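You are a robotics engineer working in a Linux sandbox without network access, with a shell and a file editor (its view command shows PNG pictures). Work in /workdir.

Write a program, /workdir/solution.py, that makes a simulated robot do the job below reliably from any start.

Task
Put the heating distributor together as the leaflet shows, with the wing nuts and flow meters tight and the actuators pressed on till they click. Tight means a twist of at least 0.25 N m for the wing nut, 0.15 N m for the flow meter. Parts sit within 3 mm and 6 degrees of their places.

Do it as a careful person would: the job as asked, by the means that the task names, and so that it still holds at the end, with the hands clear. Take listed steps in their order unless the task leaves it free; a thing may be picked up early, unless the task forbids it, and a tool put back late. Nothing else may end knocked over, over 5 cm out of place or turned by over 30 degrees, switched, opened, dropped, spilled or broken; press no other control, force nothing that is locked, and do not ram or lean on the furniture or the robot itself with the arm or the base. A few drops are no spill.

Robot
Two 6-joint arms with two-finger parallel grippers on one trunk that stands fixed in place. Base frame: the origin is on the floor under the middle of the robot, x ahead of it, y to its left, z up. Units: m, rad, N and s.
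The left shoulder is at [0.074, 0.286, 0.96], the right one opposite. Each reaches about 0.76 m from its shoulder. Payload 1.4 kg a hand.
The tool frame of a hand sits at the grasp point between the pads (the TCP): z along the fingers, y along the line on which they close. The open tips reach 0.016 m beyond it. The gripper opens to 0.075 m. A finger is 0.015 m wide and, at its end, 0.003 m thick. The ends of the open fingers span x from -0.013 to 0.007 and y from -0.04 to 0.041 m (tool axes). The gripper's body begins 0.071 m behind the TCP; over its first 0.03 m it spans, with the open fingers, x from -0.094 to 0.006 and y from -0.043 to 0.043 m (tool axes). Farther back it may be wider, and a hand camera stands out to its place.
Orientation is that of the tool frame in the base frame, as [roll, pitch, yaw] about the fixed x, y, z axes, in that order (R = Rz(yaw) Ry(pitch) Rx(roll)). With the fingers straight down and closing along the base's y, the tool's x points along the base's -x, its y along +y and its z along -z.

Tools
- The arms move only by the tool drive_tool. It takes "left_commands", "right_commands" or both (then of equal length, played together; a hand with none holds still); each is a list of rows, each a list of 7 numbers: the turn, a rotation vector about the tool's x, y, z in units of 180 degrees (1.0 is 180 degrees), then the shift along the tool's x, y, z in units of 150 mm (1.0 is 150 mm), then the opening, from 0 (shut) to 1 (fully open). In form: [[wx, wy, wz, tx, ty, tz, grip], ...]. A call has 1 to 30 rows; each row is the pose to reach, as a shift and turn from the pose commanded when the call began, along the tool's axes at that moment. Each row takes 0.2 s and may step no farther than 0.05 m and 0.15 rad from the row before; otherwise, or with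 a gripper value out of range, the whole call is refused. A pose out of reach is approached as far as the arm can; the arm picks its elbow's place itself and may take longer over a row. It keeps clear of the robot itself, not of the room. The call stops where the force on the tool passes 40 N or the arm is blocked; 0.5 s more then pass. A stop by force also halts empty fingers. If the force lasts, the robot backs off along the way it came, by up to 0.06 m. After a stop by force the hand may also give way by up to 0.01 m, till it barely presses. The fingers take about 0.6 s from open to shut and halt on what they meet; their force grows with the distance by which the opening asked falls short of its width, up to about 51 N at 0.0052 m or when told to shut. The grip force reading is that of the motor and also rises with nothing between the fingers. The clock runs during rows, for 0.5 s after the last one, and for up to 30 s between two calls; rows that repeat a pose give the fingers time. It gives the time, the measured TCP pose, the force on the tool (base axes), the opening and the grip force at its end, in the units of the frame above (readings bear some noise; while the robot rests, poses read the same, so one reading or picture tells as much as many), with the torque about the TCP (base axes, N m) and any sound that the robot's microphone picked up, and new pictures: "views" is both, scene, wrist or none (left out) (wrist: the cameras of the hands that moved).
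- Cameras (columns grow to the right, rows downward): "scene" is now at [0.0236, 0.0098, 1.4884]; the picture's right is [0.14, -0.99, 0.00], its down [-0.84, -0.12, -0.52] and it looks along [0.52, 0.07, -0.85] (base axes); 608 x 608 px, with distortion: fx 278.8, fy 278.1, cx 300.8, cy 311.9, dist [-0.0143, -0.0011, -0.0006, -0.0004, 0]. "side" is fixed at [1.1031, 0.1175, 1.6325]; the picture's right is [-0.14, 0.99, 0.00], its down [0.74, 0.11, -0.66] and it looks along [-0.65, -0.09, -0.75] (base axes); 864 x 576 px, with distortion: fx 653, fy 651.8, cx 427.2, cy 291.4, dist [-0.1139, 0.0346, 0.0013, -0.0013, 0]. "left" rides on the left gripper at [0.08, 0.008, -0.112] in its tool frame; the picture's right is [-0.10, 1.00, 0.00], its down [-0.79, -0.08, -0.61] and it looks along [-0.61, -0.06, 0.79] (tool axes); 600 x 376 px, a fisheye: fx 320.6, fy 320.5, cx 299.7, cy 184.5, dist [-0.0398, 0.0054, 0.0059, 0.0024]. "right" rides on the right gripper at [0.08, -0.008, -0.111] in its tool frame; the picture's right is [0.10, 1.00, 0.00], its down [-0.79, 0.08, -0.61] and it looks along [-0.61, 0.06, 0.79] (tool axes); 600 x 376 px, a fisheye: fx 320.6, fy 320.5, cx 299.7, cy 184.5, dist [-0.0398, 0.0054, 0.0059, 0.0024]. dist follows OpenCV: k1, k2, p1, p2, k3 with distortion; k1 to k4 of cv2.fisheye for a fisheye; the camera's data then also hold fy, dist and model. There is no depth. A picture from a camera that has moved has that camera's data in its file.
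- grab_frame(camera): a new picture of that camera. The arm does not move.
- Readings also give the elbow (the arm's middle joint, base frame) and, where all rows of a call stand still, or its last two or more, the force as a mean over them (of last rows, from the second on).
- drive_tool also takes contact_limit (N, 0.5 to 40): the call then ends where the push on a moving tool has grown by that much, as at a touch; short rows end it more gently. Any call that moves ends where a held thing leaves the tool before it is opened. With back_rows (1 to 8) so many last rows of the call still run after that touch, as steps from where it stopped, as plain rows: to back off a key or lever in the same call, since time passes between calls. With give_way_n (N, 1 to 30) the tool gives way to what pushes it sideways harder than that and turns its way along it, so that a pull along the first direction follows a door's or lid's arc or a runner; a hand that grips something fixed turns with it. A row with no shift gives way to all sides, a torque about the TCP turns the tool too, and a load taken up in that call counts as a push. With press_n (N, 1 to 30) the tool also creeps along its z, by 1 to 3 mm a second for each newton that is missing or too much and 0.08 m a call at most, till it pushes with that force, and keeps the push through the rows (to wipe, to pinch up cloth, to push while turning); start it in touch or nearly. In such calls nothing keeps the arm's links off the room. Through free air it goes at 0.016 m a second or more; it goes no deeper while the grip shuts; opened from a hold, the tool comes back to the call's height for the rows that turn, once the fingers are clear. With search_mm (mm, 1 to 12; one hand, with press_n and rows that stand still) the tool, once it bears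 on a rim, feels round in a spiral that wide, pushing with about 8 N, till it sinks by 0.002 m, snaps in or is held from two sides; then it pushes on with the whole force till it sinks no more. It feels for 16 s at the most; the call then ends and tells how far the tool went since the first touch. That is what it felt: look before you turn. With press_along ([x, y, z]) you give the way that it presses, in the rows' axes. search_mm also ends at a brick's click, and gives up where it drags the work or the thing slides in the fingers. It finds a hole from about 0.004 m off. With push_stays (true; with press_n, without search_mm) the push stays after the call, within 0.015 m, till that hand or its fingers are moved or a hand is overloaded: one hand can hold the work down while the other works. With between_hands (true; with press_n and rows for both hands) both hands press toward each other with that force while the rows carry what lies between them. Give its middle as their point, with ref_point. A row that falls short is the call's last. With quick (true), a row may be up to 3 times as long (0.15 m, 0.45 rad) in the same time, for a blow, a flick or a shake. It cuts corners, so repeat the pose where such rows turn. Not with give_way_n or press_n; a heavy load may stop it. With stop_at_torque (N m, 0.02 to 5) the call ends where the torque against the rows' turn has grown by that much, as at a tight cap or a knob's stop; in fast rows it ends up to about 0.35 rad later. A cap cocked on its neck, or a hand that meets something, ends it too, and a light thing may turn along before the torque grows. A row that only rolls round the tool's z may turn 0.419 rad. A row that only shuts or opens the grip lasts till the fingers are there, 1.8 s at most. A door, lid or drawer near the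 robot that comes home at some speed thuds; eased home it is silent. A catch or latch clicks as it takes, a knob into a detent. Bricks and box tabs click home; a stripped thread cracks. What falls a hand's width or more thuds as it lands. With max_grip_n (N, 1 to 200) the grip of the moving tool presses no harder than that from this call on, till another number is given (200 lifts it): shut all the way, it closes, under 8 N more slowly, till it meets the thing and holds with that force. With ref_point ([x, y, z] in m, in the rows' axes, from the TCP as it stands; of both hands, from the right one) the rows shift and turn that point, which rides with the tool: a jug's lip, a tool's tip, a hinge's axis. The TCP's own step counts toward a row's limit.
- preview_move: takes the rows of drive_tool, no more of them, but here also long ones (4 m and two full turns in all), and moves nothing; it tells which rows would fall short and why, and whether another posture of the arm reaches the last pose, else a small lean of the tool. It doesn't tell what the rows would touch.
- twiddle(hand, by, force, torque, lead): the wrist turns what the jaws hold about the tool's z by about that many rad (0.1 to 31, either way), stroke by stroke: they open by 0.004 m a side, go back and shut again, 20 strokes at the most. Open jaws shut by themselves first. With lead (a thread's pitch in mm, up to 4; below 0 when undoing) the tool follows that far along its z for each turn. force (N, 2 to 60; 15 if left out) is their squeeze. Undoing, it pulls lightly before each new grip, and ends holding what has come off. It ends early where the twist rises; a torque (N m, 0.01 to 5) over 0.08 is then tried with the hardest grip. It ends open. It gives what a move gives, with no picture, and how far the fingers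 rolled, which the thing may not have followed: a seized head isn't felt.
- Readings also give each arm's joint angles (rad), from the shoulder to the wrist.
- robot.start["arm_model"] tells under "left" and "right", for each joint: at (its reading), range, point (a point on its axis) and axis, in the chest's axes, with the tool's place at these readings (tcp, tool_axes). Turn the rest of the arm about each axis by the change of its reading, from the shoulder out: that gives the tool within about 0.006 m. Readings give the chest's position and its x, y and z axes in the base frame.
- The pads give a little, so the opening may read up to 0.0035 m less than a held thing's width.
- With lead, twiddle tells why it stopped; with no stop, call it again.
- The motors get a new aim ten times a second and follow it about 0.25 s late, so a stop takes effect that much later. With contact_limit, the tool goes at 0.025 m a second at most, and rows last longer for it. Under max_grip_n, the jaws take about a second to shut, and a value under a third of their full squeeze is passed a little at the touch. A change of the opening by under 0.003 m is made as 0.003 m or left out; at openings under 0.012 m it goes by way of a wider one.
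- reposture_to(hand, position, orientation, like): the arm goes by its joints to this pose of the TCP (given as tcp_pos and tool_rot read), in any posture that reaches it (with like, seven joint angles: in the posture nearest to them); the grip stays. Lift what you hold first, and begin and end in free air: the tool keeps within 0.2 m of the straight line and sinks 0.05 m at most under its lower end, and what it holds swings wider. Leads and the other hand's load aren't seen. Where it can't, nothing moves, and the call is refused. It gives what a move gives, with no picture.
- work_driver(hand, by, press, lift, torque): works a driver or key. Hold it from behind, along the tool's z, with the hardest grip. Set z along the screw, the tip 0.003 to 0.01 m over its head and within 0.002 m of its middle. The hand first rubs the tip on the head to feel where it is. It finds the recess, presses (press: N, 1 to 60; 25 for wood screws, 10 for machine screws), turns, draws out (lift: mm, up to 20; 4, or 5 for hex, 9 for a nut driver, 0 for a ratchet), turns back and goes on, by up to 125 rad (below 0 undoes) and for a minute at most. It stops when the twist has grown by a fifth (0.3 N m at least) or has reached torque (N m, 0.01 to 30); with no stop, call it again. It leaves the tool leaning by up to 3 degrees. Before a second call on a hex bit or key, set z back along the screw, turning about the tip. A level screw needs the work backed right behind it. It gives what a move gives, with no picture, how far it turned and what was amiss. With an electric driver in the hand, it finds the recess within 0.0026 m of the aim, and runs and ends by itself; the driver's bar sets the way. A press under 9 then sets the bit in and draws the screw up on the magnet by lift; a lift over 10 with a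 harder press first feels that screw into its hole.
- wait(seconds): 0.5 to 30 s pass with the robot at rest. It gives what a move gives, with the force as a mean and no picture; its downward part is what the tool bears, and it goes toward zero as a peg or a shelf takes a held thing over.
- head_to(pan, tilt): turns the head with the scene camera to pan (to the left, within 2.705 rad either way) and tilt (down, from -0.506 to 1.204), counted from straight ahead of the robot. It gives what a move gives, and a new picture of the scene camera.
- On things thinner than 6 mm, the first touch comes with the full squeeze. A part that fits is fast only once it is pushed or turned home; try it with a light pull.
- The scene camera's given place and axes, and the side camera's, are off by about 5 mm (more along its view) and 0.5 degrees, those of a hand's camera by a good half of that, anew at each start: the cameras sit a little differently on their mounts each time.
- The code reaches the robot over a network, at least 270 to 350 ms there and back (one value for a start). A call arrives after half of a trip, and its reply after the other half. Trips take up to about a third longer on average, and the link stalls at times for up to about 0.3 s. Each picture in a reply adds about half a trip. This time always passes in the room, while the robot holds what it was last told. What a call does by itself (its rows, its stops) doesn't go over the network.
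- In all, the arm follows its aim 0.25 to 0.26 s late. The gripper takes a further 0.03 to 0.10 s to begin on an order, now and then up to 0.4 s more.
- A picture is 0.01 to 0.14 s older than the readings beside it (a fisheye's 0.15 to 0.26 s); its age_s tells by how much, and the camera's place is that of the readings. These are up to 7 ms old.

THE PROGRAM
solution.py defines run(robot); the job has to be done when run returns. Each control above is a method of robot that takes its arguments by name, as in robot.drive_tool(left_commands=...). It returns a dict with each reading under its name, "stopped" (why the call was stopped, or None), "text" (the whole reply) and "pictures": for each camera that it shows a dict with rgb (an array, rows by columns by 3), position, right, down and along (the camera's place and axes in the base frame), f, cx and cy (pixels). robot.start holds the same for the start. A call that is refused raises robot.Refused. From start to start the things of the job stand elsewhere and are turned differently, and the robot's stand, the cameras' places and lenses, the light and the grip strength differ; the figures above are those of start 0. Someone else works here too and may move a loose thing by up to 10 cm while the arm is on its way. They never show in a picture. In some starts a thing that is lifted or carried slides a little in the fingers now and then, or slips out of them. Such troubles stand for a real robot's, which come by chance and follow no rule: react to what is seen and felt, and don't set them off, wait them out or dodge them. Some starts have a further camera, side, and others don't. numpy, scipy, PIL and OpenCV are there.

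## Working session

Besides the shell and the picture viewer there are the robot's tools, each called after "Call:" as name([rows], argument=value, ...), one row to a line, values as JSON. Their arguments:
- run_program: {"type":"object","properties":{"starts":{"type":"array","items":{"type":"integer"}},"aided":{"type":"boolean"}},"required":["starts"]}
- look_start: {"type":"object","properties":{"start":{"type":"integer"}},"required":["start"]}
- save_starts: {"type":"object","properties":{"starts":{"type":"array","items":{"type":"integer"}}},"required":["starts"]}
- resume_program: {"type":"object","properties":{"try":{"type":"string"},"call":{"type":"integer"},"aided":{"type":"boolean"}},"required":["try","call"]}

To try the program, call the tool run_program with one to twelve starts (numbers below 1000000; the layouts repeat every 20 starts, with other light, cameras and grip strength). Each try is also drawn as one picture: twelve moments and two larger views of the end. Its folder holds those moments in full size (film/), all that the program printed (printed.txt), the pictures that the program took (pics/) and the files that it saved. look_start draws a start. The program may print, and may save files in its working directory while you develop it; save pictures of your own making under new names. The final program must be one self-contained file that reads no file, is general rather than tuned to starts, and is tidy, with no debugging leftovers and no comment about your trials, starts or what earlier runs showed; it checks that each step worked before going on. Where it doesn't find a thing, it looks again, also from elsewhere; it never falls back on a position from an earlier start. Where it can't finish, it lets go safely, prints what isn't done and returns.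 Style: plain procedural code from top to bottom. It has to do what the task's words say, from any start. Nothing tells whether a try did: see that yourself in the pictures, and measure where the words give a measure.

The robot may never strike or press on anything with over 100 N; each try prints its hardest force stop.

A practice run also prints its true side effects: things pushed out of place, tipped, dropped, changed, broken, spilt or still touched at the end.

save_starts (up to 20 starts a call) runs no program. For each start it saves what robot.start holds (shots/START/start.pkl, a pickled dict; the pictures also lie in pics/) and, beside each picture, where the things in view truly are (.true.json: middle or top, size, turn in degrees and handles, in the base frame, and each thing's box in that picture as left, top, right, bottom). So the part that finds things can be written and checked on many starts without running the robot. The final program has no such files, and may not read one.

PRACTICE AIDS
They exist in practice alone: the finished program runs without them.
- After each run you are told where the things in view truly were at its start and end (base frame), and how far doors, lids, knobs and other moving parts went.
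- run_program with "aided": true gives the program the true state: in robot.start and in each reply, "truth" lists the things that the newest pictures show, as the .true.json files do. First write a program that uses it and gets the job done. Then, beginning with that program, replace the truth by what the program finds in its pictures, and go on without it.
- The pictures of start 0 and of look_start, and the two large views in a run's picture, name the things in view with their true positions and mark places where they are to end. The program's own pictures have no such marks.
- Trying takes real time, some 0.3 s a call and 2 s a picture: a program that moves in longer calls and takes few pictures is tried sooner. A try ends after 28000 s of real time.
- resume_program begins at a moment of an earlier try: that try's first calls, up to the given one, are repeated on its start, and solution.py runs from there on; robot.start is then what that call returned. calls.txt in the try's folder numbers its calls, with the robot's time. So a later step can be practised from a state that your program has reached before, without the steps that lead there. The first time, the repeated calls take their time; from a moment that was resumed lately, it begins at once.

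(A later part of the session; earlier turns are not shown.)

View /workdir/v/a.png

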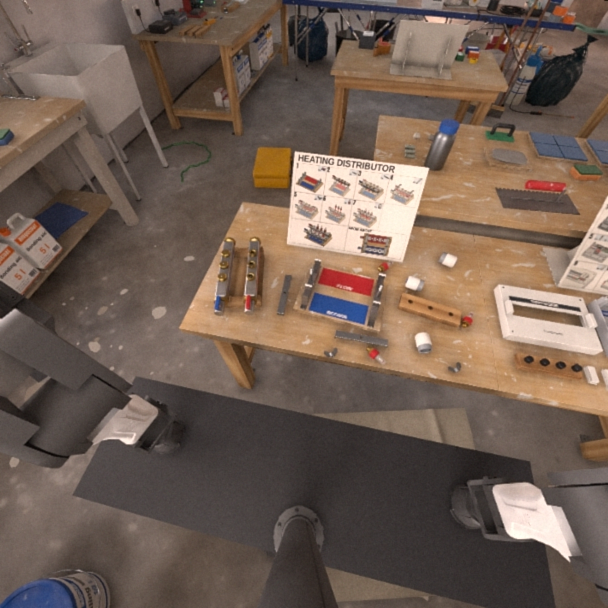

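```bash
cd /workdir && ls && wc -l src/*.py
```

```text
b1.pkl
b1.py
b2.py
b3.py
build.py
bundle.py
c1.py
c2.py
c3.py
c4.py
c5.pkl
c5.py
c6.py
c7.pkl
c7.py
c8.pkl
c8.py
cal.pkl
cam0.py
d1.py
d2.pkl
d2.py
d3.py
d3_0.pkl
d3_1.pkl
ds.pkl
ds.py
dump.py
e1.py
e2.py
e3.py
ed1.py
ed2.py
exp.py
exp_abc.py
exp_flip.py
exp_full.py
exp_u.py
final.py
final_c11b.py
g1.py
g2.py
g3.py
g4.py
g5.py
g6.py
g7.py
g8.py
g9.py
h1.py
h1_0.pkl
h1_1.pkl
h2.py
h3.py
h4.py
h5.py
h6.py
id1.py
id2.py
id3.py
k.py
k1.py
kd.py
kin.py
kin.sh
lg.sh
lib0.py
log.txt
n1.py
n2.py
nutv.py
off.py
pan.py
pecks.pkl
picks.py
pics
pl.py
q1.py
r1.py
r2.py
r3.py
rl.sh
runs
s1.py
s2.py
s3.py
s4.py
s5.py
s6.py
s7.py
sheet.py
shots
solution.py
src
src_c10a
src_c11a
src_c11b
src_c12_pre
src_c12a
src_c7
src_c9a
start0
sub.py
sv.py
t.py
t1.py
t1.txt
t2.txt
t_210.py
t_blk.py
t_flip.py
t_head.py
t_lay.py
t_loc.py
t_peck.py
t_post.py
t_press.py
v
vis0.py
z1.py
z2.py
    83 src/dev.py
   345 src/p1_base.py
   170 src/p2_shapes.py
   196 src/p3_vision.py
    81 src/p3b_match.py
   245 src/p3c_find.py
   158 src/p4_plan.py
   176 src/p5_calib.py
   269 src/p6_carry.py
   356 src/p7_skills.py
   155 src/p8_screw.py
   261 src/p9_job.py
  2495 total
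```

```bash
cd /workdir && cat src/p3b_match.py src/p3c_find.py
```

```text
# ---------------------------------------------------------------- searching a picture for a shape

def matches(view):
    """How well each stuff explains each pixel, from 0 to 1."""
    if view.match is None:
        tint = tints(255 * view.linear ** (1 / 2.2))
        sample = tint[::4, ::4].reshape(-1, 3)
        woody = sample[(np.abs(sample - [0.14, -0.28, 4.8]) < [0.13, 0.14, 0.7]).all(1)]
        if len(woody) > 1200 or view.camera not in S.balance:
            S.balance[view.camera] = np.median(np.vstack([woody, [0.12, -0.22, 4.8]]), 0).astype(np.float32)
        tint -= S.balance[view.camera]
        misfit = np.array([np.square((tint - mean) / spread) @ np.ones(3, np.float32) for mean, spread in zip(TINT, SPREAD)])
        view.match = np.exp((misfit.min(0) - misfit) / 4)
    return view.match


def gains(view, *left_out):
    """How much better each stuff explains each pixel than the table, the floor and the known things do.

    The hand's layer tells which pixels are not hidden by it.
    """
    rows, columns = view.rgb.shape[:2]
    at = np.stack(np.meshgrid(np.arange(1, columns + 2, 3), np.arange(1, rows + 2, 3)), -1)
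    eye, directions = view.pose[:3, 3], rays(view, at.reshape(-1, 2))
    depth, stuff = cast(scene_around(view, *left_out), eye, directions)
    ground = eye + directions * (TABLE - eye[2]) / np.minimum(directions[:, 2:], -1e-3)
    stuff[np.isinf(depth) & (on_map(S.table, ground) < -0.01)] = STEEL
    stuff = stuff.reshape(at.shape[:2]).repeat(3, 0).repeat(3, 1)[:rows, :columns]
    match = matches(view)
    explained = np.max([match[k] * cv2.dilate(np.uint8(stuff == k), np.ones((3, 3))) for k in np.unique(stuff)], 0)
    gain = np.where(stuff == WOOD, match - explained, np.maximum(match - 1.4 * explained, -0.4) * (stuff != HAND))
    gain[HAND] = stuff != HAND
    return np.pad(gain[:, 1:-1, 1:-1], ((0, 0), (1, 1), (1, 1)))


def template(view, form, where):
    """Points on a shape and just round it as the camera sees it, with their stuffs and weights."""
    eye, corners = view.pose[:3, 3], apply(where, form.corners)
    ahead = corners.mean(0) - eye
    across = unit(np.cross(ahead, where[:3, np.argmax(form.high - form.low)] + 0.01 * Z))
    axes = np.array([across, unit(np.cross(ahead, across))])
    flat = (corners - eye) @ axes.T * (ahead @ ahead / np.maximum((corners - eye) @ ahead, 0.3 * ahead @ ahead))[:, None]
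    pitch = np.sqrt(np.prod(np.ptp(flat, axis=0)) / 500)
    grid = np.stack(np.meshgrid(*[np.arange(low - 3 * pitch, high + 3 * pitch, pitch)
                                  for low, high in zip(flat.min(0), flat.max(0))]), -1)
    directions = unit(ahead + grid.reshape(-1, 2) @ axes)
    depth, stuff = cast([(form, where)], eye, directions)
    spread = cv2.dilate(stuff.reshape(grid.shape[:2]).astype(np.uint8), np.ones((5, 5))).ravel()
    inside, ring = stuff != WOOD, (stuff == WOOD) & (spread != WOOD)
    stuff = np.where(inside, stuff, spread)
    weight = inside / np.sqrt(np.bincount(stuff[inside], minlength=len(TINT)) + 1)[stuff]
    weight = 0.6 * weight / weight.sum() - 0.4 * ring / ring.sum()
    points = eye + directions * np.where(np.isfinite(depth), depth, ahead @ ahead / (directions @ ahead))[:, None]
    return points[weight != 0], stuff[weight != 0], weight[weight != 0]


def slide(view, gain, form, guess, reach, count):
    """The best score, at most 1, of a pose slid over the table by up to `reach`, and that pose."""
    points, stuff, weight = template(view, form, guess)
    sight = unit(points.mean(0) - view.pose[:3, 3])
    ahead, sag = unit(sight * [1, 1, 0]), 0.15 * (view.camera in HANDS) * np.hypot(*sight[:2])
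    ways = reach * np.array([np.cross(Z, ahead), (sag * Z - sight[2] * ahead) / np.hypot(sight[2], np.sqrt(0.15 * sag))])
    anchors = pixels(view, points + (np.array(list(itertools.product((-1, 0, 1), repeat=2))) @ ways)[:, None])
    steps = np.linspace(-1, 1, count)
    blend = np.column_stack([steps * (steps - 1) / 2, 1 - steps ** 2, steps * (steps + 1) / 2])
    column, row = np.moveaxis(np.rint(np.tensordot(np.kron(blend, blend), anchors, 1)).astype(int), -1, 0)
    row, column = row.clip(0, gain.shape[1] - 1), column.clip(0, gain.shape[2] - 1)
    scores = gain[stuff, row, column] @ weight / np.maximum(0.5, gain[HAND, row, column] @ weight.clip(0) / 0.6) ** 0.7
    return scores.max(), pose(steps[list(divmod(scores.argmax(), count))] @ ways) @ guess


def search(view, gain, form, guesses, reach, turn):
    """The best (score, pose) near guesses that lie `turn` apart in heading."""
    stride = 0.3 * np.sort(form.high - form.low)[1]
    found = [slide(view, gain, form, guess, reach, 2 * int(reach / stride + 0.99) + 1) for guess in guesses]
    for keep, part in ((4, 1 / 3), (1, 1 / 9)):
        found = [slide(view, gain, form, turned_about(where, centre_of(form, where), k * part * turn), 4 * part * stride, 9)
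                 for _, where in sorted(found, key=lambda pair: -pair[0])[:keep] for k in (-1, 0, 1)]
    return max(found, key=lambda pair: pair[0])


# ---------------------------------------------------------------- finding things

ON_SIDE = np.array([[0, 0, 1], [1, 0, 0], [0, 1, 0.0]])
BARS, SMALL, FIXTURES = ('red bar', 'blue bar'), ('nut', 'meter', 'actuator'), ('stand', 'leaflet', 'rest', 'holder')
# For each kind: how many there are, the stuff and size of the patch that marks one, and how far off its middle may be.
KINDS = {'stand': (1, BLUE, 0.03, 0.07), 'leaflet': (1, WHITE, 0.09, 0.12), 'red bar': (1, BRASS, 0.05, 0.12),
         'blue bar': (1, BRASS, 0.05, 0.12), 'rest': (1, BEECH, 0.05, 0.06), 'holder': (1, BEECH, 0.03, 0.035),
         'strap': (2, STEEL, 0.015, 0.05), 'actuator': (3, WHITE, 0.013, 0.015), 'meter': (3, RED, 0.008, 0.014),
         'nut': (2, STEEL, 0.008, 0.012)}
CELL = 0.003
GROUND = np.stack(np.meshgrid(np.arange(0.1, 0.95, CELL), np.arange(-0.7, 1.0, CELL), [TABLE], indexing='ij'), -1)[:, :, 0]


@functools.lru_cache(None)
def postures(kind):
    """The rotations in which a thing comes to rest, the usual one first."""
    if kind in BARS:
        return [np.eye(3), spin(0, np.pi / 2), spin(0, -np.pi / 2)]
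    if kind == 'nut':
        return [ON_SIDE, np.eye(3), spin(1, 0.48) @ ON_SIDE, ON_SIDE @ spin(2, 0.3), ON_SIDE @ spin(2, -0.3)]
    if kind in SMALL:
        return [ON_SIDE, np.eye(3)] + [spin(0, np.pi)] * (kind == 'actuator')
    return [np.eye(3)] + [spin(1, np.pi), spin(1, np.pi / 2)] * (kind == 'strap')


def posture_of(kind, where):
    return int(np.argmax([rotation[2] @ where[2, :3] for rotation in postures(kind)]))


def ground_level(kind, point):
    """Height of what carries a thing at a point."""
    for base, height in [('rest', 0.01)] if kind in BARS else [('stand', 0.018), ('rest', 0.004), ('holder', 0.022)]:
        for thing in things_of(base) if kind not in FIXTURES else []:
            if (np.abs(apply(inverse(thing.pose), point)) < thing.shape.high)[:2].all():
                return TABLE + height
    return TABLE


def set_on(form, rotation, centre, level):
    """Pose of a turned shape that stands on a level with its middle over a point."""
    return pose(np.r_[(centre - rotation @ (form.low + form.high) / 2)[:2], level - (form.triangles @ rotation[2]).min()], rotation)


def laid(kind, centre, azimuth, posture=0):
    return set_on(SHAPES[kind], spin(2, azimuth) @ postures(kind)[posture], centre, ground_level(kind, centre))


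def settled(kind, where):
    """The pose of rest nearest to a pose, if there is one close by."""
    posture = posture_of(kind, where)
    rest = laid(kind, centre_of(SHAPES[kind], where), heading(where[:3, :3] @ postures(kind)[posture][0]), posture)
    return rest if np.all(apart(rest, where) < np.array([0.008, 0.2])) else where


def lose(thing, where):
    """Note that a thing fell from a pose, and guess where it lies."""
    thing.pose = laid(thing.kind, centre_of(thing.shape, where), heading(where[:3, 2 if thing.kind in SMALL else 0]))
    thing.place, thing.seen, thing.tumbled, thing.turned = None, 1.0, True, 0.0


def from_above(view, picture, height=0.0):
    """A picture laid out over the cells of the ground."""
    points = GROUND + Z * height
    return cv2.remap(picture, pixels(view, points).astype(np.float32), None, cv2.INTER_LINEAR) * in_frame(view, points, 1)


def on_map(cells, points):
    index = np.rint((points[..., :2] - GROUND[0, 0, :2]) / CELL).astype(int).clip(0, np.array(cells.shape) - 1)
    return cells[index[..., 0], index[..., 1]]


def opened(cells, size):
    return ndimage.maximum_filter(ndimage.minimum_filter(cells, round(size / CELL)), round(size / CELL))


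def map_table(view):
    """Note for each cell of the ground how far inside the table's front and left edges it lies."""
    wood = from_above(view, matches(view)[WOOD])

    def profile(direction, cells):
        depth = GROUND @ direction - (GROUND[cells] @ direction).min()
        return depth, np.bincount((depth[cells] / CELL).astype(int), wood[cells] - 0.12)

    def rise(turn):
        return ndimage.gaussian_filter1d(profile(spin(2, turn)[:, 0], near)[1], 2, order=1, mode='nearest')

    near = (np.linalg.norm(GROUND[..., :2] - [0.3, 0], axis=-1) < 0.6) & (GROUND[..., 0] < 0.6)
    turn = max(np.arange(-0.3, 0.31, 0.01), key=lambda angle: rise(angle).max())
    behind = profile(spin(2, turn)[:, 0], near)[0] - CELL * rise(turn).argmax() - 0.011
    along, amount = profile(spin(2, turn)[:, 1], (behind > 0) & (behind < 0.55))
    fall = ndimage.gaussian_filter1d(amount, 2, order=1) * (np.abs(np.arange(len(amount)) - np.cumsum(amount).argmax()) < 18)
    S.table = np.minimum(behind, CELL * fall.argmin() - along)


def patches(view, gain, kind, count):
    """Where patches of a kind's stuff and size lie on the table within the arms' work, the clearest first."""
    _, stuff, size, _ = KINDS[kind]
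    above = from_above(view, gain[stuff].clip(0, 1) ** 3, min(0.1, SHAPES[kind].high[2]) / 2)
    clear = ndimage.gaussian_filter(above, size / CELL) - ndimage.gaussian_filter(above, 2.5 * size / CELL)
    peaks = (clear == ndimage.maximum_filter(clear, int(3 * size / CELL))) & (clear > 0.003) & (S.table > (-0.05 if kind in BARS else 0.003))
    spots = GROUND[peaks][np.argsort(-clear[peaks])]
    spots = spots[spots[:, 0] < (0.95 if kind == 'leaflet' else 0.88)]
    for stand in things_of('stand'):
        spots = spots[np.abs(spots[:, 1] - stand.pose[1, 3]) < {'leaflet': 0.3, 'holder': 0.45}.get(kind, 0.62)]
    for leaflet in things_of('leaflet'):
        inside = apply(inverse(leaflet.pose), spots)
        spots = spots[(np.abs(inside[:, 0]) > 0.22) | (inside[:, 1] < 0.005)]
    return list(spots[:count]) + [middle(bar) for bar in things_of(*BARS) if kind in BARS and bar.place is None]


def match_at(view, gain, kind, centre, reach, ways=(0,)):
    """The best (score, pose) of a kind near a point, in any heading."""
    count = 64 if kind in BARS else 18 if kind in SMALL else 32
    guesses = [laid(kind, centre, 2 * np.pi * k / count, posture) for k in range(count) for posture in ways]
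    guesses = [guess for guess in guesses if kind != 'leaflet' or guess[0, 1] > 0.85]
    return search(view, gain, SHAPES[kind], guesses, reach, 2 * np.pi / count)


def candidates(view, kind, count, ways=(0,), left_out=()):
    """Distinct (score, pose) pairs of a kind in a picture, the best first."""
    gain, kept = gains(view, *left_out), []
    found = [match_at(view, gain, kind, spot, KINDS[kind][3], ways) for spot in patches(view, gain, kind, count)]
    for score, where in sorted(found, key=lambda pair: -pair[0]):
        if all(np.linalg.norm(centre_of(SHAPES[kind], where) - centre_of(SHAPES[kind], other)) > 0.02 for _, other in kept):
            kept.append((score, where))
    return kept


def likeliest(view, thing, count, ways=(0,)):
    """Poses in which a part may lie in a picture, ranked by how well both its colours and its outline fit."""
    gain = gains(view, thing)
    fits = [(confirm(view, gain, thing, where), where) for _, where in candidates(view, thing.kind, count, ways, [thing])]
    return [where for _, where in sorted(fits, key=lambda pair: -pair[0].share - pair[0].score)]


def survey(view):
    """Take stock of the table from the head's picture."""
    map_table(view)
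    for kind in ('stand', 'leaflet'):
        thing = add_thing(kind, candidates(view, kind, 3)[0][1])
        thing.pose = fit_thing(view, thing, (0.01, 0.01, 1e-4, 1e-4, 1e-4, 0.06), (6, 4, 3, 2, 2)).pose
    for _ in BARS:
        found = [(*pair, kind) for kind in BARS if not things_of(kind) for pair in candidates(view, kind, 3, range(3))]
        _, where, kind = max(found, key=lambda entry: entry[0])
        add_thing(kind, where)
    beneath = [levelled(bar.pose) @ pose((0, y, 0)) for bar in things_of(*BARS) for y in (-0.044, 0.044)]
    add_thing('rest', search(view, gains(view), SHAPES['rest'], beneath, 0.01, 0.1)[1])
    add_thing('holder', candidates(view, 'holder', 6)[0][1])
    for kind in ('strap', 'actuator', 'meter', 'nut'):
        parts = [add_thing(kind, pose()) for _ in range(KINDS[kind][0])]
        for thing, where in zip(parts, itertools.cycle(likeliest(view, parts[0], len(parts) + 7))):
            thing.pose = where


def map_clutter(view):
    """Note for each cell of the ground how far it is from anything, and anything big, that is no part of this job."""
    foreign = from_above(view, np.float32((gains(view)[:HAND].max(0) > 0.5) & (matches(view)[WOOD] < 0.25))) > 0.5
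    S.bare = CELL * ndimage.distance_transform_edt(~opened(foreign & (S.table > 0.01), 0.012))
    pieces = ndimage.label(opened(~opened(~foreign, 0.015) & (S.table > 0), 0.033))[0]
    S.clutter = CELL * ndimage.distance_transform_edt((pieces == 0) | (np.bincount(pieces.ravel())[pieces] * CELL ** 2 < 0.003))


def in_sight(view, thing, where):
    """The share of a thing at a pose that a picture would show."""
    points = apply(where, load_points(thing.kind))[::3]
    sight = points - view.pose[:3, 3]
    hidden = cast(scene_around(view, thing), view.pose[:3, 3], unit(sight))[0] < np.linalg.norm(sight, axis=1) - 0.008
    return np.mean(in_frame(view, points) & ~hidden)


def best_score(view, thing, where):
    """The score that a thing at a pose can get at most, with other things before and behind it."""
    points, stuff, weight = template(view, thing.shape, where)
    sight = points - view.pose[:3, 3]
    depth, other = cast(scene_around(view, thing)[len(view.screens):], view.pose[:3, 3], unit(sight))
    lost = (depth < np.linalg.norm(sight, axis=1) - 0.008) | (other == stuff)
    return np.where(weight > 0, np.where(lost, -0.4, 1), np.where(other == WOOD, -1, -0.4)) @ weight


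def confirm(view, gain, thing, guess):
    """Fit a thing that rests at about a guessed pose, and rate the fit; 1 or more is convincing."""
    up = np.abs(guess[2, :3])
    doubt = np.r_[0.004 - 0.002 * up, (0.045 if thing.kind in BARS else 0.015) + 0.08 * up]
    found = fit_thing(view, thing, doubt, (8, 5, 3, 2, 2), guess)
    found.pose = centred(view, thing.kind, found.pose)
    possible = max(0.45, best_score(view, thing, found.pose)) ** 0.7 if thing.kind == 'actuator' else 1
    found.score = slide(view, gain, thing.shape, found.pose, 0, 1)[0] / min(possible, max(0.45, in_sight(view, thing, found.pose)) ** 0.3)
    found.rating = min(found.share / 0.4, found.hits / 22, found.score / (0.1 if thing.kind in BARS else 0.3),
                       (found.share + found.score) / (0.8 if thing.kind in BARS else 1.2 if thing.kind == 'actuator' else 1))
    return found


def track(view, thing):
    """Refit a thing in a close picture, as far as it shows. Returns whether it may still lie about where it was."""
    gain, shown = gains(view, thing), in_sight(view, thing, thing.pose)
    found = confirm(view, gain, thing, thing.pose)
    if found.rating < 1.2 and shown > 0.4:
        guesses = [turned_about(thing.pose, middle(thing), turn) for turn in (-0.15, 0, 0.15)]
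        starts = [search(view, gain, thing.shape, guesses, 0.01, 0.15)[1]]
        starts += [match_at(view, gain, 'nut', middle(thing), 0.02, [way])[1] for way in range(5) if thing.kind == 'nut']
        other = max((confirm(view, gain, thing, start) for start in starts), key=lambda other: other.share + other.score)
        found = other if other.rating > 0.7 and other.share + other.score > found.share + found.score + 0.2 else found
    say('track', thing.kind, '%.2f %.2f %d' % (found.share, found.score, found.hits), 'shown %.2f' % shown, posture_of(thing.kind, found.pose), err(thing.pose, found.pose))
    close = apart(found.pose, thing.pose)[0] < 0.004 and found.hits > 25
    clear = found.rating >= 0.7 or found.share > (0.3 if close else 0.4) and found.hits > 22 and found.score > 0.08
    if clear:
        thing.pose = found.pose
    return clear or shown < 0.35 or found.rating > 0.55


def among_others(point):
    """Whether a point lies to the far right, among things that are no part of this job."""
    return point[1] < things_of('stand')[0].pose[1, 3] - 0.52


def locate(view, thing):
    """Find a loose thing in a hand's picture, in any posture. Returns whether it lies there, or close by."""
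    gain, centre, reach = gains(view, thing), middle(thing), max(0.025, KINDS[thing.kind][3])
    found = confirm(view, gain, thing, settled(thing.kind, thing.pose))
    spots = [centre] + [spot for spot in patches(view, gain, thing.kind, 4) if 0.02 < np.linalg.norm((spot - centre)[:2]) < 0.15]
    for spot, way in itertools.product(spots, range(len(postures(thing.kind)))):
        if found.rating < 1.3 or spot is centre and (thing.kind == 'nut' or thing.seen == 1 and way == 0):
            other = confirm(view, gain, thing, match_at(view, gain, thing.kind, spot, reach, [way])[1])
            if other.rating >= 1 and (found.rating < 1 or other.share + other.score > found.share + found.score + 0.03):
                found = other
    centre = centre_of(thing.shape, found.pose)
    found.rating -= 0.1 * sum(np.linalg.norm(centre - blank) < 0.015 for blank in S.blanks) + 0.15 * among_others(centre)
    say('locate', thing.kind, '%.2f %.2f %d' % (found.share, found.score, found.hits), posture_of(thing.kind, found.pose), err(thing.pose, found.pose))
    if found.rating >= 1:
        thing.pose, thing.seen = found.pose, np.linalg.norm(found.pose[:3, 3] - view.pose[:3, 3])
    return found.rating >= 1


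def observe(view, *left_out):
    """Refit the loose things that a hand's picture shows better than earlier ones did."""
    for rest in things_of('rest'):
        if np.linalg.norm(middle(rest) - view.pose[:3, 3]) < 0.36 and in_frame(view, apply(rest.pose, rest.shape.corners)).mean() > 0.7:
            found = fit_thing(view, rest, (0.006, 0.006, 0.001, 0.004, 0.004, 0.03), (14, 10, 8, 5, 3, 2, 2))
            say('rest', round(found.share, 2), found.hits, err(rest.pose, found.pose))
            rest.pose = levelled(found.pose) if found.share > 0.45 and found.hits > 35 else rest.pose
    for thing in things_of('holder', 'strap', *BARS, *SMALL):
        distance = np.linalg.norm(middle(thing) - view.pose[:3, 3])
        if thing.place is None and thing not in left_out + (S.arm[view.camera].load,):
            if distance < min(0.4, thing.seen - 0.03) and in_sight(view, thing, thing.pose) > 0.8:
                locate(view, thing)
```

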